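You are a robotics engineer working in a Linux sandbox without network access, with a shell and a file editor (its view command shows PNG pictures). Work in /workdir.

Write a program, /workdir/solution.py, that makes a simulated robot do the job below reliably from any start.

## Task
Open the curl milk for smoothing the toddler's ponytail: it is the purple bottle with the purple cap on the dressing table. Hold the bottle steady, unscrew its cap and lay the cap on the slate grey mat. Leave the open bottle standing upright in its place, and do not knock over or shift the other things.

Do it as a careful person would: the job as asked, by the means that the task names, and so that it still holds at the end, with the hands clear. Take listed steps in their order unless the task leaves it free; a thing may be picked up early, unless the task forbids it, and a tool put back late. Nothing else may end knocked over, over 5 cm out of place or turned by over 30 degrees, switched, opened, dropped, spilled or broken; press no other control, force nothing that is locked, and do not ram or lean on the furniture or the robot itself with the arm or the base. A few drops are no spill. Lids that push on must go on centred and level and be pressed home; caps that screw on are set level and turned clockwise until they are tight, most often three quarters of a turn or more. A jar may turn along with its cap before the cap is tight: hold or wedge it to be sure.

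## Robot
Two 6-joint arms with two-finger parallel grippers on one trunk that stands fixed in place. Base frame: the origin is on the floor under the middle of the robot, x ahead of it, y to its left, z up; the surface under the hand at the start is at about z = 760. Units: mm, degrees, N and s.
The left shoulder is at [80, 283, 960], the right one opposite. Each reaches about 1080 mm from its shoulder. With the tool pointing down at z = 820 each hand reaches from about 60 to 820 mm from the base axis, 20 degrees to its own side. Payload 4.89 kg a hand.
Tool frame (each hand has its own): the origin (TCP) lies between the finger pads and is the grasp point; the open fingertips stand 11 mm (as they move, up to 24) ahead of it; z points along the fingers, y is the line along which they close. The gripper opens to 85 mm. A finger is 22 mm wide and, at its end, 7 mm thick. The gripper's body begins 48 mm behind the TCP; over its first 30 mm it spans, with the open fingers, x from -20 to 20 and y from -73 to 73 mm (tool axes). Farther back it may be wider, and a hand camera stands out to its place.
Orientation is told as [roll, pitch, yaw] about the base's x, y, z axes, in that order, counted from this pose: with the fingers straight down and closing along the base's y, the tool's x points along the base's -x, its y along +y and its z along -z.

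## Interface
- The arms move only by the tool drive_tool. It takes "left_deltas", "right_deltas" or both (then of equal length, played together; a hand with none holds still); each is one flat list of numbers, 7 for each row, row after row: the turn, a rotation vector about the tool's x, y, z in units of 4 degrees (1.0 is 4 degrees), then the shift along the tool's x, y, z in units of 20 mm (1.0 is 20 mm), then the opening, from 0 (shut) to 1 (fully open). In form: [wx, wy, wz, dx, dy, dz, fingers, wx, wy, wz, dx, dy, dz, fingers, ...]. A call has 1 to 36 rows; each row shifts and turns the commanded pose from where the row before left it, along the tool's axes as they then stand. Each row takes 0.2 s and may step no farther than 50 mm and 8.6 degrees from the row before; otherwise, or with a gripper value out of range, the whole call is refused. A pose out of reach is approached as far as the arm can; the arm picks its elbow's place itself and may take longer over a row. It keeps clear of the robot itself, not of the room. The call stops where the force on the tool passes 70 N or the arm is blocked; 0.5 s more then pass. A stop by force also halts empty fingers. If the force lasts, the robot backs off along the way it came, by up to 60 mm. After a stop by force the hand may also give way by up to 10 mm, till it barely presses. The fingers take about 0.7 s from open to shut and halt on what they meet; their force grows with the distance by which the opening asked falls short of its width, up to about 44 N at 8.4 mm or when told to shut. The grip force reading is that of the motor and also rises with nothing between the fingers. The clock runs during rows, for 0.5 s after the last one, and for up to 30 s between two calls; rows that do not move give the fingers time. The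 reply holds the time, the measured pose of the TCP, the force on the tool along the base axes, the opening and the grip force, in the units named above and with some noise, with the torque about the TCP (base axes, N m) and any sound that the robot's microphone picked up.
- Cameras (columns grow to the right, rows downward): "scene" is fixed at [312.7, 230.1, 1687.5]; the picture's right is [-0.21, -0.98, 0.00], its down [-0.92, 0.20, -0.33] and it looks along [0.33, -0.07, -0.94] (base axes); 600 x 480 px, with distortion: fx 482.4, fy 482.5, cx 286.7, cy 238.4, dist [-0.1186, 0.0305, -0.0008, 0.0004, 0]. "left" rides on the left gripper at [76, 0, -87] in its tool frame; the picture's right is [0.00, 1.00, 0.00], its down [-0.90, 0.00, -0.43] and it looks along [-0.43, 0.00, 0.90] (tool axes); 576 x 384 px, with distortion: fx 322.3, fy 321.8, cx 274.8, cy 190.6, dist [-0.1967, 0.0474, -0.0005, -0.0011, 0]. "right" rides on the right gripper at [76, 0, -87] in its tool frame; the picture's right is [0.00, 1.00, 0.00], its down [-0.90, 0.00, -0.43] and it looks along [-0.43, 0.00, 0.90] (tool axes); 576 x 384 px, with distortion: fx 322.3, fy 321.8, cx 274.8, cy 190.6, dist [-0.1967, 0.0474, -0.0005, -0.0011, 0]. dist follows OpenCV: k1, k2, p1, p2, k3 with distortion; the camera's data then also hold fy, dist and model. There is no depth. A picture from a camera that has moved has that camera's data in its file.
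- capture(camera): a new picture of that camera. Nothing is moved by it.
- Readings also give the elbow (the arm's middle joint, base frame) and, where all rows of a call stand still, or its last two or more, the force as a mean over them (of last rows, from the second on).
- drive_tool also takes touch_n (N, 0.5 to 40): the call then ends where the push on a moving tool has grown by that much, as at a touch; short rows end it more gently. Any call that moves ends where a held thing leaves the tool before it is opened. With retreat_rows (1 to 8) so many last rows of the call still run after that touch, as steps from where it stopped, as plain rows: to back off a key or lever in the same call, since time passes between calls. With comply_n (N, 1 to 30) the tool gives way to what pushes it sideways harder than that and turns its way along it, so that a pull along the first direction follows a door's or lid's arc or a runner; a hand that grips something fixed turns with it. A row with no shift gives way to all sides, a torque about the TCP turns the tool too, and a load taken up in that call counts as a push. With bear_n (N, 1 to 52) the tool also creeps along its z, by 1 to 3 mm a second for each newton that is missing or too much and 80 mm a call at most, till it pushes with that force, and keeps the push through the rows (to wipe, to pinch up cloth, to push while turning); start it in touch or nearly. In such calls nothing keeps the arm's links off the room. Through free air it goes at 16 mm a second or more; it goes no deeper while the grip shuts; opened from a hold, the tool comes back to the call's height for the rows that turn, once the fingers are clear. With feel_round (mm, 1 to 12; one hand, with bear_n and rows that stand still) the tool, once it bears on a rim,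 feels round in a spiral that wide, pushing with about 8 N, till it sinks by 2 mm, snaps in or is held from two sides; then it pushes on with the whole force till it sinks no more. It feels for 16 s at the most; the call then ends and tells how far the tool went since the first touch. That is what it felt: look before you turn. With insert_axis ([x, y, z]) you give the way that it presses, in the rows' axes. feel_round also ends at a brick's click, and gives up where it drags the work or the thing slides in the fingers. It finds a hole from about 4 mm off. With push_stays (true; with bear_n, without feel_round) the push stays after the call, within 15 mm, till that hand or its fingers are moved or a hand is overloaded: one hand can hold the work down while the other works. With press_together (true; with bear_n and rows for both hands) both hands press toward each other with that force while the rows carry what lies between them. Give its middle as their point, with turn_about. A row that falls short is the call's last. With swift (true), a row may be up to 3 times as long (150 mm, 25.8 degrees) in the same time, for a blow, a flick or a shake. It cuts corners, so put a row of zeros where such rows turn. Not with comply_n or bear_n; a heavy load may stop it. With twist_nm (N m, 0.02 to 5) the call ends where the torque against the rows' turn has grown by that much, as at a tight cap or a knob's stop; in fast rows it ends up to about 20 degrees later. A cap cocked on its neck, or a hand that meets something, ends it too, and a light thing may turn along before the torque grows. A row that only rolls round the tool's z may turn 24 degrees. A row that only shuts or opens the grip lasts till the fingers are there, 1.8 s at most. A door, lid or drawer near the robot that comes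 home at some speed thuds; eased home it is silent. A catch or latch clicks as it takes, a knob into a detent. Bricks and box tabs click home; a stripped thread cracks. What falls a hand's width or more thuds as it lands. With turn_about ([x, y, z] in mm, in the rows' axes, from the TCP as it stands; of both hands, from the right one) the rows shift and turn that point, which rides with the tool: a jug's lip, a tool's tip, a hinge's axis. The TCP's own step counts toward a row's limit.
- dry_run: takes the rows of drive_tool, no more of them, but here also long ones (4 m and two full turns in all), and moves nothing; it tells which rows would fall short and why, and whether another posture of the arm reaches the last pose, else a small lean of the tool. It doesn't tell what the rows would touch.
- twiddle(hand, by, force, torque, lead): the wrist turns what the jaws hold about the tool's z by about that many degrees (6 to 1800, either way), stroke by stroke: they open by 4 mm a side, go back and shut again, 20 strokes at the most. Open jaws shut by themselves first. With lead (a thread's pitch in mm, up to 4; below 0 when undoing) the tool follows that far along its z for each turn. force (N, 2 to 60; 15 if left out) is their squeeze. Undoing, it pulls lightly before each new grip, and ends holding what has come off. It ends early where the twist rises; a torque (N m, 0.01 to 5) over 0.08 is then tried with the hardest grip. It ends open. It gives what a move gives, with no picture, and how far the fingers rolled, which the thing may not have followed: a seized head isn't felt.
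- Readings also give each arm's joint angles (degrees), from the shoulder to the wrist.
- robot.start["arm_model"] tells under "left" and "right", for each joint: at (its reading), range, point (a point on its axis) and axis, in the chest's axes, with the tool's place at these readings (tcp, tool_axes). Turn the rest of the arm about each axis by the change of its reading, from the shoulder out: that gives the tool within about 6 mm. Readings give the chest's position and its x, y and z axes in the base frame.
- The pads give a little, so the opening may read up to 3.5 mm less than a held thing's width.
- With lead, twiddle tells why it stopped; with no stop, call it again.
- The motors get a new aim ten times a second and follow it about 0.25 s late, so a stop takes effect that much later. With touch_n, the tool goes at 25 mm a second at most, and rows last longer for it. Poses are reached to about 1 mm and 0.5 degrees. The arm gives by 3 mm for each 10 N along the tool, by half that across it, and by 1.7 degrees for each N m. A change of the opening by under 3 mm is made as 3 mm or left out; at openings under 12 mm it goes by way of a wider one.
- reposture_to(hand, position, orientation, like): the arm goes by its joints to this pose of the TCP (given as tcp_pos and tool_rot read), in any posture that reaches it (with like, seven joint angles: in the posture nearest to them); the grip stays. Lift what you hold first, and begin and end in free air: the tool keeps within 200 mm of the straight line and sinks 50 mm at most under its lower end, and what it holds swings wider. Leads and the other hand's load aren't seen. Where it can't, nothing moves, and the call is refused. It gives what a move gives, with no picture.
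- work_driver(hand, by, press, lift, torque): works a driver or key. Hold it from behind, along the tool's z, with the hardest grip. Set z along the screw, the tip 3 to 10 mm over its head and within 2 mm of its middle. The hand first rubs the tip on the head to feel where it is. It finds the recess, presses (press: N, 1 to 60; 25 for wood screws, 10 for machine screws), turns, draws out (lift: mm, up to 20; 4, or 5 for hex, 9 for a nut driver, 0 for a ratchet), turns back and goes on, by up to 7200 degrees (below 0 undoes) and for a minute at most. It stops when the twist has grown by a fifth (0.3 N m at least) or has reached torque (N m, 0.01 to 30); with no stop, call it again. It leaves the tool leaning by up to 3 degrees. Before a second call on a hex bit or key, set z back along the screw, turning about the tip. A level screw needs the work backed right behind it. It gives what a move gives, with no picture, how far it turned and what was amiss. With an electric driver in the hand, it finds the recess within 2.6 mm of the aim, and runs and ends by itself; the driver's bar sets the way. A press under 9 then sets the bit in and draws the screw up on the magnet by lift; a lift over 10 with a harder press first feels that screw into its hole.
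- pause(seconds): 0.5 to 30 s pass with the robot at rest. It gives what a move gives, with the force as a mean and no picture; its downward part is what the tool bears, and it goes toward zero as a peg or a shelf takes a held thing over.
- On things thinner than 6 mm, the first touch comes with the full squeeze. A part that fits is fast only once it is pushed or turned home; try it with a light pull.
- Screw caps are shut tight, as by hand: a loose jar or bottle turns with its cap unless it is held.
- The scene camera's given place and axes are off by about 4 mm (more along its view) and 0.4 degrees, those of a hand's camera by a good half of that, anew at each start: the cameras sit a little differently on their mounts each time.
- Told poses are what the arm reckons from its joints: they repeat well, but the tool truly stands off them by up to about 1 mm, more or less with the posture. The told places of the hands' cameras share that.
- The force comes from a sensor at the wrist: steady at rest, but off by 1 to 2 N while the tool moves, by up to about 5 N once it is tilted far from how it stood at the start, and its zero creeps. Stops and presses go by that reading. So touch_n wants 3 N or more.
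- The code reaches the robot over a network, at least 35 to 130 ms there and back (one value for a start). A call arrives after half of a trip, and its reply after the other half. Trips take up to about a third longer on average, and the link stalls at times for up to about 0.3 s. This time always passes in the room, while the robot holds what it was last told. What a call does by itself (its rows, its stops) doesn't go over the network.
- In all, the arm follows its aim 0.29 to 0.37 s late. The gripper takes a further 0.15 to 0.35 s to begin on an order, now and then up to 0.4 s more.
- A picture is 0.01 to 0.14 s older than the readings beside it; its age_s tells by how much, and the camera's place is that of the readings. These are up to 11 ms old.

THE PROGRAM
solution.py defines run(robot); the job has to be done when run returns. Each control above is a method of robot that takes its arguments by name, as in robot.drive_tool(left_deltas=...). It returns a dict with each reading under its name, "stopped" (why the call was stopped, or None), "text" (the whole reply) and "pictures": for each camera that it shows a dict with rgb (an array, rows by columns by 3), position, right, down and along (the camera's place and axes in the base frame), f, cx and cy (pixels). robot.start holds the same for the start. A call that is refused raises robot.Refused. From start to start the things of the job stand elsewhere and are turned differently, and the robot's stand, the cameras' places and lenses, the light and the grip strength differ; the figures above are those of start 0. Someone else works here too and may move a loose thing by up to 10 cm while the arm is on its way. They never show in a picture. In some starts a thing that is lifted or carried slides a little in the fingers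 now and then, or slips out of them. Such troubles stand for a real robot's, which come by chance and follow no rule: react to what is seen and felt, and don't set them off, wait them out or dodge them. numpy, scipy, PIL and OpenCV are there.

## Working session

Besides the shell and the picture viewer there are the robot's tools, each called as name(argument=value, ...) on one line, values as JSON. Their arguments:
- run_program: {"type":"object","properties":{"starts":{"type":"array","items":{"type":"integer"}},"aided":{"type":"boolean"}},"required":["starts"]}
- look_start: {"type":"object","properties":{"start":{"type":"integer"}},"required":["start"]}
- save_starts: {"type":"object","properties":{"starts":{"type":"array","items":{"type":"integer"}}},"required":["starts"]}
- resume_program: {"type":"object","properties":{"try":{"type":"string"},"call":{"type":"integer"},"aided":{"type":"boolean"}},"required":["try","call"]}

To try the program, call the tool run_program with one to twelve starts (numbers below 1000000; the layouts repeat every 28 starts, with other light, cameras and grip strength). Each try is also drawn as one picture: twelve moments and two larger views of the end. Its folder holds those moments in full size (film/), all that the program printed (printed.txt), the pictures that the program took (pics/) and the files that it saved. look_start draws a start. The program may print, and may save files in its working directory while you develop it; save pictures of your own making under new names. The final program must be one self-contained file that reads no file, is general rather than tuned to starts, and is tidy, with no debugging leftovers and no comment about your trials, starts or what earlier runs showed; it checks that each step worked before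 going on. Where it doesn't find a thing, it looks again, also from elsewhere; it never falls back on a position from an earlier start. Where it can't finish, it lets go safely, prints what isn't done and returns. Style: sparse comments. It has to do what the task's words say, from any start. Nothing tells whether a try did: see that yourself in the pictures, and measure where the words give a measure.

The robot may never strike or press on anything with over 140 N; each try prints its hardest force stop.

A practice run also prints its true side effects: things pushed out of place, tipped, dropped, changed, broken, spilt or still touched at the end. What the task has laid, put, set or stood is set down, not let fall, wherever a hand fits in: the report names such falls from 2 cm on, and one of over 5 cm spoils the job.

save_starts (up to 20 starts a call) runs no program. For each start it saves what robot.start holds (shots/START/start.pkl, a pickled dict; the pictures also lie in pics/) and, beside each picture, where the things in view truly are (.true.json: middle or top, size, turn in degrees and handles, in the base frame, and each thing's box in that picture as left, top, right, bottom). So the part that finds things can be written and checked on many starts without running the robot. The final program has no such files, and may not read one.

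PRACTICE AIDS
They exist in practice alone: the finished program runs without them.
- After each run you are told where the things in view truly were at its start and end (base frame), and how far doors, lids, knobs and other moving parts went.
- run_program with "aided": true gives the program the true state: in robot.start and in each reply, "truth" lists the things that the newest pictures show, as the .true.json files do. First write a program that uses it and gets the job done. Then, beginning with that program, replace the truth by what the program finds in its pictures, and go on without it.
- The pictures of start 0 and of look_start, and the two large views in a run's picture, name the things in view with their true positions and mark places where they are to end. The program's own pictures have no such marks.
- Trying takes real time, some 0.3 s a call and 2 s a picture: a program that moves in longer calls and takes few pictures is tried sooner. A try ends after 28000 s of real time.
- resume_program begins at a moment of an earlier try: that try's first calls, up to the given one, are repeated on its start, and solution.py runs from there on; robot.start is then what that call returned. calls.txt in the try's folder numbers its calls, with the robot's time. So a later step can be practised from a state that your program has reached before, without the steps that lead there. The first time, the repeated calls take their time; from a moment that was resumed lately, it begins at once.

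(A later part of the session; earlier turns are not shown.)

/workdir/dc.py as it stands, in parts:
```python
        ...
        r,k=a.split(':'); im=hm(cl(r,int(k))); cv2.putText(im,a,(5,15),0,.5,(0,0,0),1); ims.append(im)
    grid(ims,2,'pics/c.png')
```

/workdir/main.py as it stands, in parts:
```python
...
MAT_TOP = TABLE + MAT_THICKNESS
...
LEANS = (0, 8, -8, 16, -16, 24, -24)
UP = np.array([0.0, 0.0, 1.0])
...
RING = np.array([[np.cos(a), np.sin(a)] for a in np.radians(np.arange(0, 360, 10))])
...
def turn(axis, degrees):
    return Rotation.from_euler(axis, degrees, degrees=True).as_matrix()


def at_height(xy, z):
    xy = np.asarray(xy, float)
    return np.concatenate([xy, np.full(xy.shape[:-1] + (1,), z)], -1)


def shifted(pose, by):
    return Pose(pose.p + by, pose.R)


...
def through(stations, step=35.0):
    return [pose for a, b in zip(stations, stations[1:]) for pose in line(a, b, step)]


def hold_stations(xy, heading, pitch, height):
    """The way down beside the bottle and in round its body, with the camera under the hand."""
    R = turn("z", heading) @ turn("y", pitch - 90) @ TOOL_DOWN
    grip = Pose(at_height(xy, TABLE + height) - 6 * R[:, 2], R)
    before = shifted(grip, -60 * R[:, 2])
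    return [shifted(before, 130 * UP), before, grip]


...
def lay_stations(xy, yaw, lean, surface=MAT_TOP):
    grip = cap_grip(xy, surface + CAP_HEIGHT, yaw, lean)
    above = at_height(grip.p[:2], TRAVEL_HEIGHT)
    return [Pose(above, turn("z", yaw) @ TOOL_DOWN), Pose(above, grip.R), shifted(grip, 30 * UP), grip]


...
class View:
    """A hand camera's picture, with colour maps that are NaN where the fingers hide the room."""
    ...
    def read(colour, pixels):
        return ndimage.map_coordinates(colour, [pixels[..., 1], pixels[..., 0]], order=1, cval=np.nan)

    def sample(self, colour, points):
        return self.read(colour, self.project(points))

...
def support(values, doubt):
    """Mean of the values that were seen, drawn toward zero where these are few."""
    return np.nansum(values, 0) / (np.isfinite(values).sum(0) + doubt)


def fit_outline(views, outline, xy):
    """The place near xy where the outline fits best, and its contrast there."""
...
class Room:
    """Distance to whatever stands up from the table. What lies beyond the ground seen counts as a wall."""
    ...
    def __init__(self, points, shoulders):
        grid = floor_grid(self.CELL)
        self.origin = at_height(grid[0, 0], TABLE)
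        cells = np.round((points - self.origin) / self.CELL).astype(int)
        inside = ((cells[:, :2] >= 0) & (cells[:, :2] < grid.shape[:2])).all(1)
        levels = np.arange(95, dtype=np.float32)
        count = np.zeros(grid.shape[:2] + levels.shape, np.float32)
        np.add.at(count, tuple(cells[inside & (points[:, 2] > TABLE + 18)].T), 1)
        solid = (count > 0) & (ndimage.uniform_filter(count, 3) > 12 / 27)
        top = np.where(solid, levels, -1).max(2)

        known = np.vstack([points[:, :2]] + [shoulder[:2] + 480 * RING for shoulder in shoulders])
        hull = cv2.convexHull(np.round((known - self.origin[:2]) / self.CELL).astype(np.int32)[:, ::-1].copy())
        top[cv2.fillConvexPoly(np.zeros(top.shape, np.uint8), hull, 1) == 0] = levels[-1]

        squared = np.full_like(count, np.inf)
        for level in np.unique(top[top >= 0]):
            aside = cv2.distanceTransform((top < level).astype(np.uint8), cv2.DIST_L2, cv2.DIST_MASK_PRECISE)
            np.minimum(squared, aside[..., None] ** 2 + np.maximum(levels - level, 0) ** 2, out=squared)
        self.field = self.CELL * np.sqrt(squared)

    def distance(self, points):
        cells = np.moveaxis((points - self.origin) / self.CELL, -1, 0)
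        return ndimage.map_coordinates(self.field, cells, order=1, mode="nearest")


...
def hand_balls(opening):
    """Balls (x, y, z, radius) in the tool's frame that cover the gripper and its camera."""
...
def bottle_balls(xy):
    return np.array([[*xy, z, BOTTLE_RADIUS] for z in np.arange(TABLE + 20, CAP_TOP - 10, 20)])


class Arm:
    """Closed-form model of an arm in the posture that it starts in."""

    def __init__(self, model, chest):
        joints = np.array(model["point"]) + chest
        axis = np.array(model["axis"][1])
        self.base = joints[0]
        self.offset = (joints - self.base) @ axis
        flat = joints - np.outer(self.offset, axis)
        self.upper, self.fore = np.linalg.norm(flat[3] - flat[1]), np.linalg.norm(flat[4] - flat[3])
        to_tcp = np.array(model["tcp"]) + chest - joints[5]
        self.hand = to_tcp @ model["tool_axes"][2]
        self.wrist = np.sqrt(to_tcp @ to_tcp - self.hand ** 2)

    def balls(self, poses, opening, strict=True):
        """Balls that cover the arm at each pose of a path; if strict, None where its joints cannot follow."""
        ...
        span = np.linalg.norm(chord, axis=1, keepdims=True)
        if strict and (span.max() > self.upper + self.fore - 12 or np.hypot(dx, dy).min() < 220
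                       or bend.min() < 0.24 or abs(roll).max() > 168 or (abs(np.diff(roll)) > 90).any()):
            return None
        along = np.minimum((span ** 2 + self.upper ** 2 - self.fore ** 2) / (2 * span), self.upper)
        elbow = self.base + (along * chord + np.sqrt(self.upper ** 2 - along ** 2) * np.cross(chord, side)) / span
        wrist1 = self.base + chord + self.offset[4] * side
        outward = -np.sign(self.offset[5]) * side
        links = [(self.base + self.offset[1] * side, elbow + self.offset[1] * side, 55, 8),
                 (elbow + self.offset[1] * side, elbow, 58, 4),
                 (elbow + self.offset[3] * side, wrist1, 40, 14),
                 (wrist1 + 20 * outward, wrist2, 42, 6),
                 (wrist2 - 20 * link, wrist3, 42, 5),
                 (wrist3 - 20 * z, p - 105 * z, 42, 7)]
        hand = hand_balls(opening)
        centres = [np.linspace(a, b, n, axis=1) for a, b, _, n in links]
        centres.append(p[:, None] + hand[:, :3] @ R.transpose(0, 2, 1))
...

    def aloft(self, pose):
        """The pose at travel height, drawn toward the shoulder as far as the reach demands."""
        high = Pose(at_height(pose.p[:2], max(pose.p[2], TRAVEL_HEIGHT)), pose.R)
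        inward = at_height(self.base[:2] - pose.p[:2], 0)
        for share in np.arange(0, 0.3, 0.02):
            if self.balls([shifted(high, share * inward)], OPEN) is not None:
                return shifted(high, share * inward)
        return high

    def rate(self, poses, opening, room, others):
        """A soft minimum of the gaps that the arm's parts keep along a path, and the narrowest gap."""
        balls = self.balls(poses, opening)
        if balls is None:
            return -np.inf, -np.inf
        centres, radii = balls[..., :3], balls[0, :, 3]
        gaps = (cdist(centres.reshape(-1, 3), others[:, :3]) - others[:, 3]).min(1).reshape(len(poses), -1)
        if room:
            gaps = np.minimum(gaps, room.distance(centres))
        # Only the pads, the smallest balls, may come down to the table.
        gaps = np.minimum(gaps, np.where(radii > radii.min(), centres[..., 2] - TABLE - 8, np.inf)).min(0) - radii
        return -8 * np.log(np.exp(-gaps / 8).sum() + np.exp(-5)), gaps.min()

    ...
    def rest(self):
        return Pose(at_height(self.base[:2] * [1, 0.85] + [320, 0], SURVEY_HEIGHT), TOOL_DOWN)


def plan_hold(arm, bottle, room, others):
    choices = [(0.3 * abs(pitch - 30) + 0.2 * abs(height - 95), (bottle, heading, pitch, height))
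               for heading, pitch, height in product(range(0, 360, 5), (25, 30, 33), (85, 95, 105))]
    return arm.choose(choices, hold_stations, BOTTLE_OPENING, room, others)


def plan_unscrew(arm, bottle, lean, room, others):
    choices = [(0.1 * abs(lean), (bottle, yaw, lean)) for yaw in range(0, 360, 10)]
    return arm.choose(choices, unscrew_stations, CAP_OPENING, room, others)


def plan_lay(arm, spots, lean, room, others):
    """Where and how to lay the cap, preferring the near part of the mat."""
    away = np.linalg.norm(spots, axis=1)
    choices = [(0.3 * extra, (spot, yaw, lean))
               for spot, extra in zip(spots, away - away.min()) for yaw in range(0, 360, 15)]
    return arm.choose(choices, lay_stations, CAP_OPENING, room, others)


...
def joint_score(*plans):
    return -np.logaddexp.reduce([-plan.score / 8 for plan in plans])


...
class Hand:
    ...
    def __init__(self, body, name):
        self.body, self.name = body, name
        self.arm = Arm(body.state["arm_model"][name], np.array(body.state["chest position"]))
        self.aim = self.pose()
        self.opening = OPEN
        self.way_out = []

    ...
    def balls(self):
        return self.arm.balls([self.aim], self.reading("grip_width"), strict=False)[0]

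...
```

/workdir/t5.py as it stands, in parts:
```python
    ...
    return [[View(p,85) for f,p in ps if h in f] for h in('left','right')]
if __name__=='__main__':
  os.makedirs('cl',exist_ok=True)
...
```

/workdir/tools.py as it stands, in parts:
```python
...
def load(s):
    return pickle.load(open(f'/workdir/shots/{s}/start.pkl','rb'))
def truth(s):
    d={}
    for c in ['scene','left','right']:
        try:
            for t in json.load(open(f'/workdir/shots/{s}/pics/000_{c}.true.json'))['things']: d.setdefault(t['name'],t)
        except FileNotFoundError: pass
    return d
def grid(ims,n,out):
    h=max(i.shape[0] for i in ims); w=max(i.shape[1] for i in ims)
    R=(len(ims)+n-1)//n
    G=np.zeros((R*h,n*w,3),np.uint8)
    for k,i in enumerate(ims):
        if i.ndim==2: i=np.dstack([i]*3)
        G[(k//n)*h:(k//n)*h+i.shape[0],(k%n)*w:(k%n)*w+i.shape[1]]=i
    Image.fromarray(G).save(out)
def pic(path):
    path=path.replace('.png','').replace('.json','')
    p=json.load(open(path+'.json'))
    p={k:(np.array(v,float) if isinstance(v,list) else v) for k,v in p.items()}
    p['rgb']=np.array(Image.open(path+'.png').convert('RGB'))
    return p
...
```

```bash
cd /workdir && python - <<'E'
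s=open('main.py').read()
def rep(a,b):
    global s
    assert s.count(a)==1,(s.count(a),a)
    s=s.replace(a,b)
rep('''    """Closed-form model of an arm in the posture that it starts in."""
''','''    """Closed-form model of an arm in the posture that it starts in."""

    # From the upper arm to the flange. The wrist's sensor cannot feel these links, so they get a wider berth.
    COUNTS, RADII, BERTHS = (8, 4, 14, 6, 5, 7), (55, 58, 40, 42, 42, 42), (30, 30, 35, 30, 15, 0)
''')
a=s.index('        links = [(self.base + self.offset[1] * side'); b=s.index('    def aloft(self, pose):')
s=s[:a]+'''        shoulder, knuckle = self.base + self.offset[1] * side, elbow + self.offset[1] * side
        links = [(shoulder, knuckle), (knuckle, elbow), (elbow + self.offset[3] * side, wrist1),
                 (wrist1 + 20 * outward, wrist2), (wrist2 - 20 * link, wrist3), (wrist3 - 20 * z, p - 105 * z)]
        hand = hand_balls(opening)
        centres = [np.linspace(a, b, count, axis=1) for (a, b), count in zip(links, self.COUNTS)]
        centres.append(p[:, None] + hand[:, :3] @ R.transpose(0, 2, 1))
        radii = np.concatenate([np.repeat(self.RADII, self.COUNTS), hand[:, 3]])
        return np.dstack([np.concatenate(centres, 1), np.tile(radii, (len(p), 1))])

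'''+s[b:]
rep('''            gaps = np.minimum(gaps, room.distance(centres))
''','''            berths = np.pad(np.repeat(self.BERTHS, self.COUNTS), (0, len(radii) - sum(self.COUNTS)))
            gaps = np.minimum(gaps, room.distance(centres) - berths)
''')
open('main.py','w').write(s)
E
cat > t6.py <<'E'
import pickle,sys,time
from main import *
from tools import load,truth
np.set_printoptions(suppress=True,precision=0,linewidth=200)
d=load(0); arms={h:Arm(d['arm_model'][h],np.array(d['chest position'])) for h in ('left','right')}
names=['up']*8+['elb']*4+['fore']*14+['w1']*6+['w2']*5+['w3']*7+['pad']*12+['kn']*4+['lnk']*8+['palm']*3+['cam','stalk']
def worst(A,st,room,op):
    B=A.balls(through(st,15),op); g=(room.distance(B[...,:3])-B[...,3]).min(0)
    D={n:int(min(x for x,m in zip(g,names) if m==n)) for n in dict.fromkeys(names)}
    return {k:v for k,v in D.items() if v<(70 if k in('up','elb','fore','w1','w2') else 35)}
for f in sys.argv[1:]:
    P,spots,b=pickle.load(open(f'cl/{f}.pkl','rb')); room=Room(P,[a.base for a in arms.values()])
    print('==',f,b)
    for h,o in (('left','right'),('right','left')):
        H,T=arms[h],arms[o]
        hold=plan_hold(H,b,room,T.balls([T.rest()],85)[0])
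        if not hold.choice: continue
        print(h,f'hold {hold.score:.0f}/{hold.gap:.0f}',hold.choice[1:],worst(H,hold_stations(*hold.choice),room,78))
        hb=H.balls(hold_stations(*hold.choice)[-1:],52)[0]
        for lean in LEANS:
            u=plan_unscrew(T,b,lean,room,hb)
            if not u.choice: continue
            out=f'   {lean} uns {u.score:.0f}/{u.gap:.0f} {u.choice[1]}'
            for ob in (hb,H.balls([H.rest()],85)[0]):
                l=plan_lay(T,spots,lean,room,np.vstack([ob,bottle_balls(b)]))
                out+=f' | {l.score:.0f}/{l.gap:.0f} {l.choice[0]} {l.choice[1]} {worst(T,lay_stations(*l.choice),room,46)}'.replace("'",'') if l.choice else ' | none'
            print(out)
E
python t6.py 006_start102_1 006_start104_0 005_start7_0 005_start17_0 006_start105_0
```

```text
== 006_start102_1 [727.  86.]
left hold 0/15 (305, 30, 95) {'w1': 55, 'w2': 55, 'pad': 15, 'kn': 25, 'cam': 27}
   0 uns 13/28 130 | none | -45/2 [515 210] 315 {fore: 41, w1: 31, w2: 58, w3: 13, pad: 33, kn: 25, lnk: 33, palm: 27}
   8 uns 12/27 290 | -17/7 [440 150] 60 {fore: 42, w1: 37, kn: 25, lnk: 7, palm: 28} | -17/5 [440 150] 75 {fore: 40, w1: 36, kn: 29, lnk: 13, palm: 34, cam: 28}
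   -8 uns 12/27 110 | -20/2 [440 150] 270 {fore: 36, w1: 34, kn: 34, lnk: 17} | -17/5 [440 150] 255 {fore: 40, w1: 36, kn: 29, lnk: 13, palm: 34}
   16 uns 9/26 270 | -7/10 [425 135] 60 {fore: 48, w1: 45, kn: 28, lnk: 9, palm: 32} | -4/10 [425 135] 75 {fore: 44, w1: 42, kn: 32, lnk: 17}
   -16 uns 9/26 90 | -9/7 [425 120] 255 {fore: 45, w1: 42, kn: 23, lnk: 7, palm: 30} | -4/10 [425 135] 255 {fore: 44, w1: 42, kn: 32, lnk: 17}
   24 uns 9/27 270 | -7/12 [425 135] 60 {fore: 54, w1: 51, kn: 29, lnk: 12, palm: 34} | 0/14 [425 135] 75 {fore: 49, w1: 48, lnk: 22}
   -24 uns 8/27 90 | -15/0 [425 120] 255 {fore: 46, w1: 44, kn: 25, lnk: 12} | 0/14 [425 135] 255 {fore: 49, w1: 48, lnk: 22}
== 006_start104_0 [700. 112.]
left hold 19/36 (290, 30, 105) {}
   0 uns 9/25 110 | -35/0 [485 180] 315 {fore: 38, w1: 30, w2: 63, w3: 14, kn: 32, lnk: 29, palm: 32} | -34/0 [485 180] 330 {fore: 38, w1: 30, w2: 63, w3: 14, lnk: 32, palm: 34}
   8 uns 11/27 290 | -14/8 [440 150] 75 {fore: 43, w1: 41, kn: 32, lnk: 15, palm: 34, cam: 25} | -14/8 [440 150] 75 {fore: 43, w1: 41, kn: 32, lnk: 15, palm: 34, cam: 25}
   -8 uns 11/27 110 | -14/8 [440 150] 255 {fore: 43, w1: 41, kn: 32, lnk: 15, palm: 34} | -14/8 [440 150] 255 {fore: 43, w1: 41, kn: 32, lnk: 15, palm: 34}
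   16 uns 11/27 280 | -1/15 [425 135] 75 {fore: 50, w1: 48, lnk: 21, cam: 34} | -0/15 [425 135] 75 {fore: 50, w1: 48, lnk: 21, cam: 34}
   -16 uns 11/27 100 | -1/15 [425 135] 255 {fore: 50, w1: 48, lnk: 21} | 0/15 [425 135] 255 {fore: 50, w1: 48, lnk: 21}
   24 uns 11/26 270 | 1/15 [425 120] 75 {fore: 53, w1: 51, kn: 31, lnk: 15, cam: 33} | 4/22 [425 135] 75 {fore: 56, w1: 54, lnk: 25}
   -24 uns 10/26 90 | 1/15 [425 120] 255 {fore: 53, w1: 51, kn: 31, lnk: 15} | 4/22 [425 135] 255 {fore: 56, w1: 54, lnk: 25}
right hold -11/4 (310, 33, 105) {'fore': 45, 'w1': 33, 'w2': 63, 'lnk': 24, 'cam': 29}
   16 uns -3/14 0 | -3/6 [425 120] 180 {kn: 32, lnk: 25, cam: 17} | 15/25 [425 135] 180 {lnk: 33, cam: 25}
   24 uns -1/19 350 | 2/12 [425 120] 180 {lnk: 32, cam: 32} | 18/32 [425 135] 135 {cam: 33}
== 005_start7_0 [745. 161.]
left hold 23/40 (300, 33, 105) {}
   -16 uns -2/14 40 | -8/5 [455 165] 255 {fore: 40, w1: 39, pad: 31, kn: 28, lnk: 21} | -7/5 [455 165] 255 {fore: 40, w1: 39, pad: 31, kn: 28, lnk: 21}
   -24 uns -3/14 60 | -4/11 [455 150] 255 {fore: 46, w1: 43, pad: 30, kn: 24, lnk: 15} | -3/11 [455 150] 255 {fore: 46, w1: 43, pad: 30, kn: 24, lnk: 15}
== 005_start17_0 [ 765. -131.]
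right hold 10/28 (65, 33, 105) {'w1': 66, 'w2': 49, 'pad': 27, 'kn': 31, 'lnk': 32}
   -16 uns -2/14 310 | 22/34 [455 165] 315 {} | 22/34 [455 165] 315 {}
   -24 uns -4/16 300 | 21/32 [455 165] 315 {} | 21/32 [455 165] 315 {}
== 006_start105_0 [ 699. -240.]
right hold 37/55 (95, 33, 95) {}
   -24 uns 9/23 300 | 20/32 [500 135] 300 {} | 20/32 [500 135] 300 {}
```

```bash
cd /workdir && sed -i 's/for lean in LEANS:/for lean in (24,-24,32,-32,40,-40):/' t6.py && python t6.py 006_start102_1 006_start102_0 006_start104_0 005_start7_0
```

```text
== 006_start102_1 [727.  86.]
left hold 0/15 (305, 30, 95) {'w1': 55, 'w2': 55, 'pad': 15, 'kn': 25, 'cam': 27}
   24 uns 9/27 270 | -7/12 [425 135] 60 {fore: 54, w1: 51, kn: 29, lnk: 12, palm: 34} | 0/14 [425 135] 75 {fore: 49, w1: 48, lnk: 22}
   -24 uns 8/27 90 | -15/0 [425 120] 255 {fore: 46, w1: 44, kn: 25, lnk: 12} | 0/14 [425 135] 255 {fore: 49, w1: 48, lnk: 22}
   -32 uns 1/9 80 | -31/2 [500  45] 150 {w1: 57, w2: 17, w3: 17, pad: 3, kn: 7, lnk: 4, palm: 26, cam: 16, stalk: 33} | -2/13 [425 120] 255 {fore: 47, w1: 45, kn: 28, lnk: 16}
== 006_start102_0 [727.  86.]
left hold 1/16 (305, 30, 95) {'w1': 57, 'w2': 57, 'pad': 16, 'kn': 25, 'cam': 31}
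   24 uns 10/27 270 | none | -8/5 [425 135] 120 {fore: 46, w1: 34, cam: 29}
   -24 uns 8/26 90 | -32/1 [500  45] 150 {w1: 36, w2: 26, w3: 12, pad: 6, kn: 6, lnk: 0, palm: 18, cam: 20} | -8/5 [425 135] 300 {fore: 46, w1: 34}
   -32 uns -0/7 80 | -29/2 [500  45] 150 {w1: 60, w2: 17, w3: 17, pad: 7, kn: 10, lnk: 8, palm: 29, cam: 15, stalk: 30} | -2/8 [425 135] 315 {fore: 51, w1: 37}
== 006_start104_0 [700. 112.]
left hold 19/36 (290, 30, 105) {}
   24 uns 11/26 270 | 1/15 [425 120] 75 {fore: 53, w1: 51, kn: 31, lnk: 15, cam: 33} | 4/22 [425 135] 75 {fore: 56, w1: 54, lnk: 25}
   -24 uns 10/26 90 | 1/15 [425 120] 255 {fore: 53, w1: 51, kn: 31, lnk: 15} | 4/22 [425 135] 255 {fore: 56, w1: 54, lnk: 25}
   32 uns 11/27 270 | -4/17 [425 120] 75 {fore: 52, w1: 50, kn: 33, lnk: 19} | 1/17 [425 120] 75 {fore: 52, w1: 50, kn: 33, lnk: 19}
   -32 uns 9/26 90 | -4/17 [425 120] 255 {fore: 52, w1: 50, kn: 33, lnk: 19} | 1/17 [425 120] 255 {fore: 52, w1: 50, kn: 33, lnk: 19}
   40 uns 8/28 270 | none | 7/20 [425 120] 135 {fore: 60, w1: 50}
   -40 uns 2/12 90 | -12/1 [425 120] 45 {fore: 46, w1: 44, w2: 37, w3: 23, pad: 34, kn: 17, lnk: 1, palm: 23} | 6/20 [425 120] 315 {fore: 60, w1: 50}
right hold -11/4 (310, 33, 105) {'fore': 45, 'w1': 33, 'w2': 63, 'lnk': 24, 'cam': 29}
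   24 uns -1/19 350 | 2/12 [425 120] 180 {lnk: 32, cam: 32} | 18/32 [425 135] 135 {cam: 33}
   32 uns -2/20 350 | 8/21 [425 120] 195 {kn: 33, lnk: 24} | 19/30 [425 120] 135 {}
   -32 uns -12/2 230 | 10/24 [425 120] 15 {kn: 33, lnk: 24} | 19/30 [425 120] 315 {}
== 005_start7_0 [745. 161.]
left hold 23/40 (300, 33, 105) {}
   -24 uns -3/14 60 | -4/11 [455 150] 255 {fore: 46, w1: 43, pad: 30, kn: 24, lnk: 15} | -3/11 [455 150] 255 {fore: 46, w1: 43, pad: 30, kn: 24, lnk: 15}
   -32 uns -2/18 70 | none | none
   -40 uns -4/18 70 | -7/4 [455 150] 45 {fore: 53, w1: 51, w2: 47, w3: 21, pad: 34, kn: 15, lnk: 3, palm: 21} | -2/11 [455 165] 330 {fore: 60, w1: 40}
```

```bash
cd /workdir && cat > dr.py <<'E'
import pickle,sys,glob
from main import *
from tools import grid
def topim(room,name,x=(300,900),y=(-350,400)):
    top=(room.field==0).sum(2)*5+755
    t=top[(x[0]-200)//5:(x[1]-200)//5,(y[0]+750)//5:(y[1]+750)//5][::-1,::-1]
    im=cv2.applyColorMap(np.clip((t-750)/300*255,0,255).astype(np.uint8),cv2.COLORMAP_TURBO)[...,::-1].copy(); im[t<760]=255
    im=cv2.resize(im,None,fx=3,fy=3,interpolation=cv2.INTER_NEAREST); cv2.putText(im,name,(5,350),0,.5,(0,0,0),1); im[:,0]=0; im[0]=0
    return im
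if __name__=='__main__':
    ims=[]
    for f in sys.argv[1:]:
        P,spots,b=pickle.load(open(f,'rb')); room=Room(P,[np.array([60,420.]),np.array([60,-420.])])
        im=topim(room,f)
        for s in spots: cv2.circle(im,(int((400-s[1])*.6),int((900-s[0])*.6)),1,(120,120,120),-1)
        cv2.circle(im,(int((400-b[1])*.6),int((900-b[0])*.6)),16,(120,0,120),1)
        ims.append(im)
    grid(ims,3,'pics/c.png')
E
python dr.py $(ls cl/*.pkl | head -12)
```

```text
(no output)
```

View /workdir/pics/c.png

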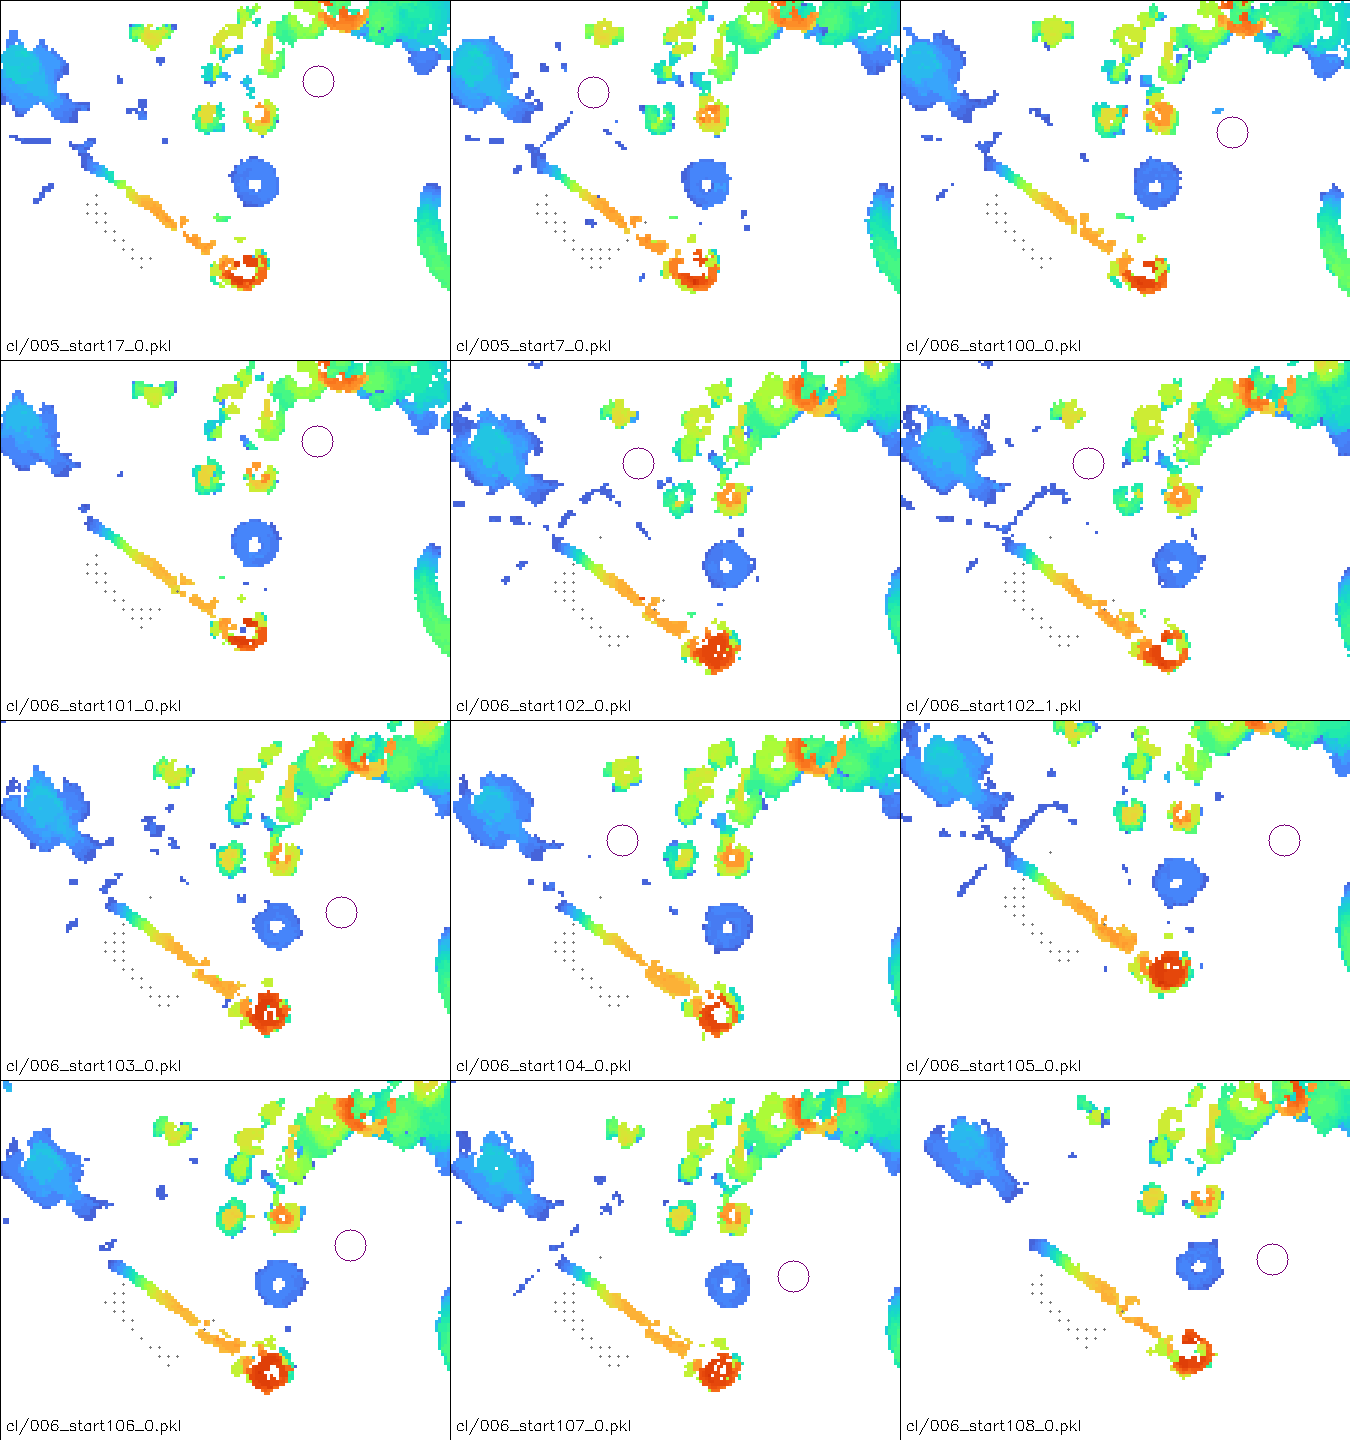

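```bash
cd /workdir && python - <<'E'
s=open('main.py').read()
def rep(a,b):
    global s
    assert s.count(a)==1,(s.count(a),a)
    s=s.replace(a,b)
rep('''        top = np.where(solid, levels, -1).max(2)
''','''        # Plain tops show only their rims, so the hollows are filled.
        top = ndimage.grey_closing(np.where(solid, levels, -1).max(2),
                                   footprint=cv2.getStructuringElement(cv2.MORPH_ELLIPSE, (13, 13)))
''')
open('main.py','w').write(s)
E
cat > t7.py <<'E'
import pickle,sys,time,glob
from main import *
from tools import load,truth
from scipy.spatial import cKDTree
np.set_printoptions(suppress=True,precision=0,linewidth=200)
d=load(0); arms={h:Arm(d['arm_model'][h],np.array(d['chest position'])) for h in ('left','right')}
names=['up']*8+['elb']*4+['fore']*14+['w1']*6+['w2']*5+['w3']*7+['pad']*12+['kn']*4+['lnk']*8+['palm']*3+['cam','stalk']
Rd=turn('z',55)@turn('y',-9); c=np.array([443,-1,932.])
pts=[np.array([-49.5+r*a,r*b,z]) for a,b in RING for r in (10,20,28,35.5) for z in np.arange(-77.5,78,5)]
pts+=[np.array([x,17*a,8+17*b]) for a,b in RING for x in np.arange(-20,86,5)]
D=np.array(pts)@Rd.T+c
cord=np.array([[501,83,950],[520,110,946],[545,146,905],[570,182,840],[600,228,775]])
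D=np.vstack([D]+[np.linspace(a,b,12) for a,b in zip(cord,cord[1:])]); tree=cKDTree(D)
def true(A,st,off):
    B=A.balls(through(st,15),46); g=(tree.query(B[...,:3]-[*off,0])[0]-B[...,3]).min(0)
    D={n:int(min(x for x,m in zip(g,names) if m==n)) for n in dict.fromkeys(names)}
    return ' '.join(f'{k} {v}' for k,v in D.items() if k in('fore','w1') or v<22)
OFF={'005_start7':(35,35),'005_start17':(35,35),'006_start100':(35,35),'006_start101':(35,35),'006_start105':(70,0),'006_start108':(35,-35)}
if __name__=='__main__':
  A=arms['right']
  for dz in (0,10,20): print('102 contact',dz,true(A,[shifted(p,dz*UP) for p in lay_stations(np.array([425.,120]),90,8)],(0,0)))
  print('7 free',true(A,lay_stations(np.array([455.,150]),270,-16),(35,35)))
  L={}
  for s in range(28):
    t=truth(s); 
    b=[v for k,v in t.items() if 'purple' in k]; m=[v for k,v in t.items() if 'dark red' in k]
    if b and m and b[0]['centre'][1]>0: print(s,b[0]['centre'][:2],np.array(m[0]['centre'][:2])-[443,-1])
  for f in sorted(glob.glob('cl/*.pkl'))[int(sys.argv[1])::2]:
    P,spots,_=pickle.load(open(f,'rb')); off=np.array(OFF.get(f[3:-6],(0,0))); room=Room(P,[a.base for a in arms.values()])
    for b in ([727,84],[708,125]):
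        b=b+off+0.; H,T=arms['left'],arms['right']
        hold=plan_hold(H,b,room,T.balls([T.rest()],85)[0])
        if not hold.choice: print(f,b,'no hold'); continue
        hb=H.balls(hold_stations(*hold.choice)[-1:],52)[0]; out=f'{f[12:-4]} {b} h{hold.gap:.0f}'
        us={lean:plan_unscrew(T,b,lean,room,hb) for lean in (16,-16,24,-24)}
        for ob in (hb,H.balls([H.rest()],85)[0]):
            o=[(joint_score(u,l),u,l) for lean,u in us.items() if u.choice for l in [plan_lay(T,spots,lean,room,np.vstack([ob,bottle_balls(b)]))] if l.choice]
            if not o: out+=' | none'; continue
            _,u,l=max(o,key=lambda a:a[0])
            out+=f' | {l.choice[0]-off} {l.choice[1:]} g{l.gap:.0f} true: {true(T,lay_stations(*l.choice),off)}'
        print(out,flush=True)
E
(python t7.py 0 > a.txt & python t7.py 1 > b.txt; wait); cat a.txt; grep '_[01] ' b.txt
```

```text
102 contact 0 fore 4 w1 3 cam 9
102 contact 10 fore 12 w1 11 cam 10
102 contact 20 fore 21 w1 20 cam 9
7 free fore 23 w1 24
0 [707.0, 117.0] [0. 0.]
1 [710.0, 132.0] [0. 0.]
4 [732.0, 78.0] [0. 0.]
7 [745.0, 162.0] [35. 35.]
8 [716.0, 91.0] [0. 0.]
9 [747.0, 93.0] [ 35. -35.]
10 [715.0, 105.0] [0. 0.]
12 [735.0, 147.0] [0. 0.]
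15 [706.0, 132.0] [0. 0.]
18 [727.0, 84.0] [0. 0.]
20 [701.0, 112.0] [0. 0.]
17_0 [762. 119.] h12 | [420 130] (210, -16) g1 true: fore 37 w1 43 lnk 5 | [420 130] (270, -24) g10 true: fore 43 w1 35
17_0 [743. 160.] h38 | [420 130] (255, -16) g6 true: fore 36 w1 42 | [420 130] (255, -16) g6 true: fore 36 w1 42
100_0 [762. 119.] h15 | [420 130] (255, -16) g9 true: fore 36 w1 42 | [420 130] (255, -16) g15 true: fore 36 w1 42
100_0 [743. 160.] h44 | [420 130] (255, -16) g15 true: fore 36 w1 42 | [420 130] (255, -16) g15 true: fore 36 w1 42
102_0 [727.  84.] h17 | [425 120] (60, 16) g2 true: fore 38 w1 44 kn 21 lnk 11 | [425 135] (120, 24) g5 true: fore 42 w1 35
102_0 [708. 125.] h38 | [425 120] (270, -16) g4 true: fore 29 w1 30 | [425 135] (120, 24) g5 true: fore 42 w1 35
103_0 [727.  84.] h16 | [425 135] (60, 16) g13 true: fore 44 w1 41 | [425 135] (75, 24) g19 true: fore 43 w1 40
103_0 [708. 125.] h44 | [425 135] (75, 24) g19 true: fore 43 w1 40 | [425 135] (255, -24) g19 true: fore 43 w1 40
105_0 [797.  84.] h15 | [430 120] (270, -24) g7 true: fore 40 w1 34 | [430 135] (270, -24) g9 true: fore 42 w1 34
105_0 [778. 125.] h37 | [430 135] (270, -24) g9 true: fore 42 w1 34 | [430 135] (270, -24) g9 true: fore 42 w1 34
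107_0 [727.  84.] h15 | [425 135] (60, 16) g17 true: fore 44 w1 41 | [425 135] (75, 24) g21 true: fore 43 w1 40
107_0 [708. 125.] h44 | [425 120] (75, 24) g18 true: fore 41 w1 39 | [425 135] (75, 24) g21 true: fore 43 w1 40
109_0 [727.  84.] h15 | [425 135] (60, 24) g12 true: fore 46 w1 44 | [425 135] (75, 24) g19 true: fore 43 w1 40
109_0 [708. 125.] h44 | [425 135] (75, 24) g19 true: fore 43 w1 40 | [425 135] (75, 24) g19 true: fore 43 w1 40
111_0 [727.  84.] h17 | [425 135] (60, 16) g10 true: fore 44 w1 41 | [425 135] (75, 24) g16 true: fore 43 w1 40
111_0 [708. 125.] h38 | [425 135] (75, 24) g16 true: fore 43 w1 40 | [425 135] (75, 24) g16 true: fore 43 w1 40
7_0 [762. 119.] h15 | [420 115] (255, -16) g5 true: fore 28 w1 33 lnk 20 | [420 115] (255, -24) g11 true: fore 41 w1 39
7_0 [743. 160.] h41 | [420 115] (255, -24) g11 true: fore 41 w1 39 | [420 115] (255, -24) g11 true: fore 41 w1 39
101_0 [762. 119.] h15 | [420 130] (255, -16) g9 true: fore 36 w1 42 | [420 130] (255, -16) g12 true: fore 36 w1 42
101_0 [743. 160.] h44 | [420 130] (255, -16) g12 true: fore 36 w1 42 | [420 130] (255, -16) g12 true: fore 36 w1 42
102_1 [727.  84.] h16 | [425 135] (60, 24) g12 true: fore 46 w1 44 | [425 135] (75, 24) g14 true: fore 43 w1 40
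102_1 [708. 125.] h38 | [425 135] (75, 24) g14 true: fore 43 w1 40 | [425 135] (75, 24) g14 true: fore 43 w1 40
104_0 [727.  84.] h16 | [425 135] (60, 16) g15 true: fore 44 w1 41 | [425 135] (75, 24) g22 true: fore 43 w1 40
104_0 [708. 125.] h37 | [425 120] (75, 24) g15 true: fore 41 w1 39 | [425 135] (255, -24) g22 true: fore 43 w1 40
106_0 [727.  84.] h20 | [425 120] (60, 24) g11 true: fore 45 w1 42 lnk 16 | [425 120] (75, 24) g17 true: fore 41 w1 39
106_0 [708. 125.] h42 | [425 120] (75, 24) g17 true: fore 41 w1 39 | [425 120] (255, -24) g17 true: fore 41 w1 39
108_0 [762.  49.] h20 | [420 125] (255, -24) g12 true: fore 41 w1 38 | [420 125] (270, -24) g10 true: fore 44 w1 36
108_0 [743.  90.] h44 | [420 125] (270, -24) g10 true: fore 44 w1 36 | [420 125] (270, -24) g10 true: fore 44 w1 36
110_0 [727.  84.] h12 | [425 135] (60, 16) g13 true: fore 44 w1 41 | [425 135] (75, 24) g17 true: fore 43 w1 40
110_0 [708. 125.] h41 | [425 120] (75, 24) g15 true: fore 41 w1 39 | [425 135] (75, 24) g17 true: fore 43 w1 40
```

```bash
cd /workdir && sed -i 's/(30, 30, 35, 30, 15, 0)/(30, 30, 30, 26, 12, 0)/' main.py && cat > t8.py <<'E'
import glob,sys
from main import *
from tools import *
np.set_printoptions(suppress=True,precision=1,linewidth=200)
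T={'005_start7':(745,162),'006_start100':(683,-152),'006_start101':(763,-131),'006_start102':(727,84),'006_start103':(581,-170),'006_start104':(701,112),'006_start105':(699,-239),'006_start106':(623,-181),'006_start107':(571,-171),'006_start108':(606,-220),'006_start109':(700,-164),'006_start110':(629,-221)}
S={'005_start7':(455,150),'006_start100':(455,165),'006_start101':(455,165),'006_start102':(425,120),'006_start103':(425,120),'006_start105':(500,135),'006_start106':(425,120),'006_start107':(425,120),'006_start109':(425,135),'006_start110':(425,120)}
ims=[]
for run,b in list(T.items())[int(sys.argv[1])::2]:
    b=np.array(b,float)
    fs=[f for f in sorted(glob.glob(f'runs/{run}/pics/*.png')) if not f.split('/')[-1].startswith('000')]
    ps=[pic(f) for f in fs]; side=[p for p in ps if abs(p['along'][2])<0.3][:5]
    out=run
    for p in side:
        v=View(p,85); xy,c=fit_outline([v],View.bottle_outline,b); u=(b-v.eye[:2]); u/=np.linalg.norm(u); w=np.array([-u[1],u[0]])
        f=[]
        for d in (30*u,-30*u,60*u,-60*u,30*w,-30*w,60*w,-60*w):
            x2,c2=fit_outline([v],View.bottle_outline,b+d); f.append(f'{c2*100:.0f}'+('!' if c2>.2 and np.linalg.norm(x2-b-d)<12 else ''))
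        out+=f'\n   z{v.eye[2]:.0f} c{c:.2f} along {(xy-b)@u:.1f} aside {(xy-b)@w:.1f} | '+' '.join(f)
    if run in S:
        v=View(ps[-3],31); disc=np.array(S[run])+np.multiply.outer(np.arange(5,31,5),RING)
        out+=f'\n   bare {support(v.sample(v.slate,at_height(disc,MAT_TOP)),0.1).min():.2f}'
        ims+=[cv2.resize(ps[k]['rgb'],None,fx=.6,fy=.6,interpolation=cv2.INTER_AREA) for k in (-4,-3,-2,-1)]
    print(out,flush=True)
if sys.argv[1]=='0': grid(ims[:20],4,'pics/v.png')
E
(python t8.py 0 > a.txt & python t8.py 1 > b.txt; wait); cat a.txt b.txt
```

```text
005_start7
   z1014 c0.32 along -10.6 aside -1.1 | 13 31 8 23! 9 12 0 1
   z949 c0.52 along -4.5 aside -1.2 | 34! 32 20 21! 16 21 3 0
   z884 c0.49 along -3.4 aside -0.7 | 27 35! 20 29 10 8 1 1
   z868 c0.40 along -2.8 aside -1.0 | 22! 38! 13 39 11 3 1 2
   z851 c0.62 along -2.6 aside -0.4 | 31 40! 12 46 5 7 5 3
   bare 0.90
006_start101
   z1014 c0.72 along 5.9 aside 1.1 | 26 22 15 18 11 12 1 2
   z949 c0.68 along 9.4 aside 1.2 | 65 29 42 21! 20 15 1 5
   z885 c0.52 along 0.1 aside 1.2 | 23 33! 19 28! 9 4 4 6
   z868 c0.40 along -2.6 aside 1.6 | 23! 32! 14 42 15 8 6 11
   z852 c0.69 along 0.6 aside 1.5 | 36! 47! 23! 46 5 12 10 10
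   bare 0.98
006_start103
   z1005 c0.63 along -1.8 aside 2.1 | 17 31 16 16 16 11 3 2
   z939 c0.53 along -2.0 aside 1.8 | 36! 26 31 15 17 15 1 3
   z874 c0.66 along -0.8 aside 1.8 | 23! 42 21 22 14 14 5 10
   z858 c0.64 along -3.2 aside 1.9 | 24! 41 18 42! 14 17 5 11
   z842 c0.75 along -0.8 aside 1.8 | 40! 44! 35 50 8 7 4 12
   bare 0.98
006_start105
   z1005 c0.65 along -2.7 aside -0.5 | 16 20 21! 15 13 13 3 2
   z940 c0.56 along -0.4 aside -0.7 | 41 26 39 20 21! 14 3 1
   z875 c0.56 along 1.4 aside -0.1 | 22! 38! 19 21! 11 13 5 3
   z858 c0.53 along -2.8 aside -0.5 | 23! 42 24 43 13 11 4 4
   z842 c0.78 along 0.0 aside 0.0 | 40! 46! 30 46 8 8 4 6
   bare 0.93
006_start107
   z1004 c0.73 along 1.9 aside -2.4 | 18 24 15 19 10 12 4 0
   z939 c0.65 along 3.2 aside -2.6 | 37 28! 39! 22 16 22! 3 1
   z874 c0.48 along -4.7 aside -1.6 | 23! 38! 21 24 5 12 3 3
   z857 c0.46 along -0.0 aside -2.3 | 24! 40! 23! 43 7 6 4 4
   z841 c0.75 along 3.2 aside -2.4 | 38! 46! 34 28 9 7 5 8
   bare 0.98
006_start109
   z1004 c0.71 along 8.8 aside 0.5 | 39 18 14 12 12 11 0 0
   z939 c0.54 along 0.4 aside -0.2 | 37! 27! 23 21! 9 1 1 1
   z874 c0.44 along 0.4 aside -0.2 | 24 32! 20 23! 3 1 1 1
   z858 c0.39 along 2.0 aside -0.2 | 22 43! 22! 43! 4 4 2 14
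   z841 c0.67 along 1.6 aside -0.1 | 39! 45! 34 48 7 5 5 10
   bare 0.98
006_start100
   z1004 c0.54 along -6.3 aside 0.1 | 15 33 21 17 15 12 1 2
   z939 c0.34 along -7.6 aside 0.5 | 27! 27 22! 11 13 7 0 2
   z874 c0.58 along -0.1 aside 0.7 | 25! 40 21 23 14 10 3 2
   z858 c0.57 along -3.4 aside 1.1 | 20 38! 18 40! 12 7 4 2
   z842 c0.69 along -2.1 aside 0.9 | 36 47! 27 45 8 6 4 0
   bare 0.94
006_start102
   z994 c0.63 along -5.7 aside 2.5 | 15 46 14 25! 16 9 1 0
   z929 c0.37 along 14.0 aside 5.2 | 42! 29 34 11 13 9 1 0
   z1014 c0.69 along -4.5 aside 4.5 | 14 27 13 27! 16 23 0 6
   z949 c0.47 along -4.7 aside 3.2 | 33! 33 20 34! 14 15 0 9
   z884 c0.51 along 1.6 aside 3.1 | 28 32! 21! 29 18 13 0 13
   bare 0.98
006_start104
   z1005 c0.31 along -2.3 aside 4.4 | 15 32! 6 22! 17 7 0 0
   z940 c0.35 along 13.5 aside -0.7 | 40! 22 21! 11 6 11 13 2
   z1014 c0.31 along 7.0 aside 0.8 | 20 27! 10 14 8 7 0 0
   z1004 c0.35 along 8.4 aside 0.4 | 26 29! 7 21! 5 6 0 0
   z940 c0.32 along 7.6 aside 0.5 | 39! 26! 23! 12 6 9 0 1
006_start106
   z1004 c0.64 along 0.3 aside -3.7 | 17 18 22! 12 14 14 1 3
   z939 c0.64 along 4.6 aside -4.0 | 47 27 43! 26 22! 18 1 5
   z874 c0.53 along -0.4 aside -3.7 | 21! 36! 19 20! 13 5 4 3
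   z857 c0.50 along -3.8 aside -3.2 | 20 40! 20 45! 13 11 4 7
   z842 c0.73 along 0.9 aside -3.7 | 40! 47! 27 46 6 5 5 7
   bare 0.86
006_start108
   z1004 c0.55 along -8.4 aside -0.4 | 16 39 14 20! 8 16 3 0
   z939 c0.37 along 5.7 aside -0.3 | 29! 24! 19 8 6 9 3 1
   z873 c0.64 along 5.0 aside -0.3 | 23! 46 18 23 13 16 3 2
   z858 c0.61 along -1.8 aside 0.1 | 22 44! 20 40! 10 19 5 3
   z841 c0.65 along -3.7 aside -0.1 | 42 47! 20 41 5 3 5 7
006_start110
   z1004 c0.73 along -3.2 aside 0.9 | 16 28 18 17 14 11 3 3
   z940 c0.67 along -0.6 aside 0.7 | 40 28! 42! 24 23! 21! 4 2
   z874 c0.53 along -7.9 aside 1.1 | 22! 33! 19 26 9 8 5 4
   z858 c0.52 along -5.9 aside 1.0 | 23! 42! 19 41! 8 15 7 4
   z841 c0.69 along -2.3 aside 1.2 | 41! 47 18 45 6 5 5 6
   bare 0.94
```

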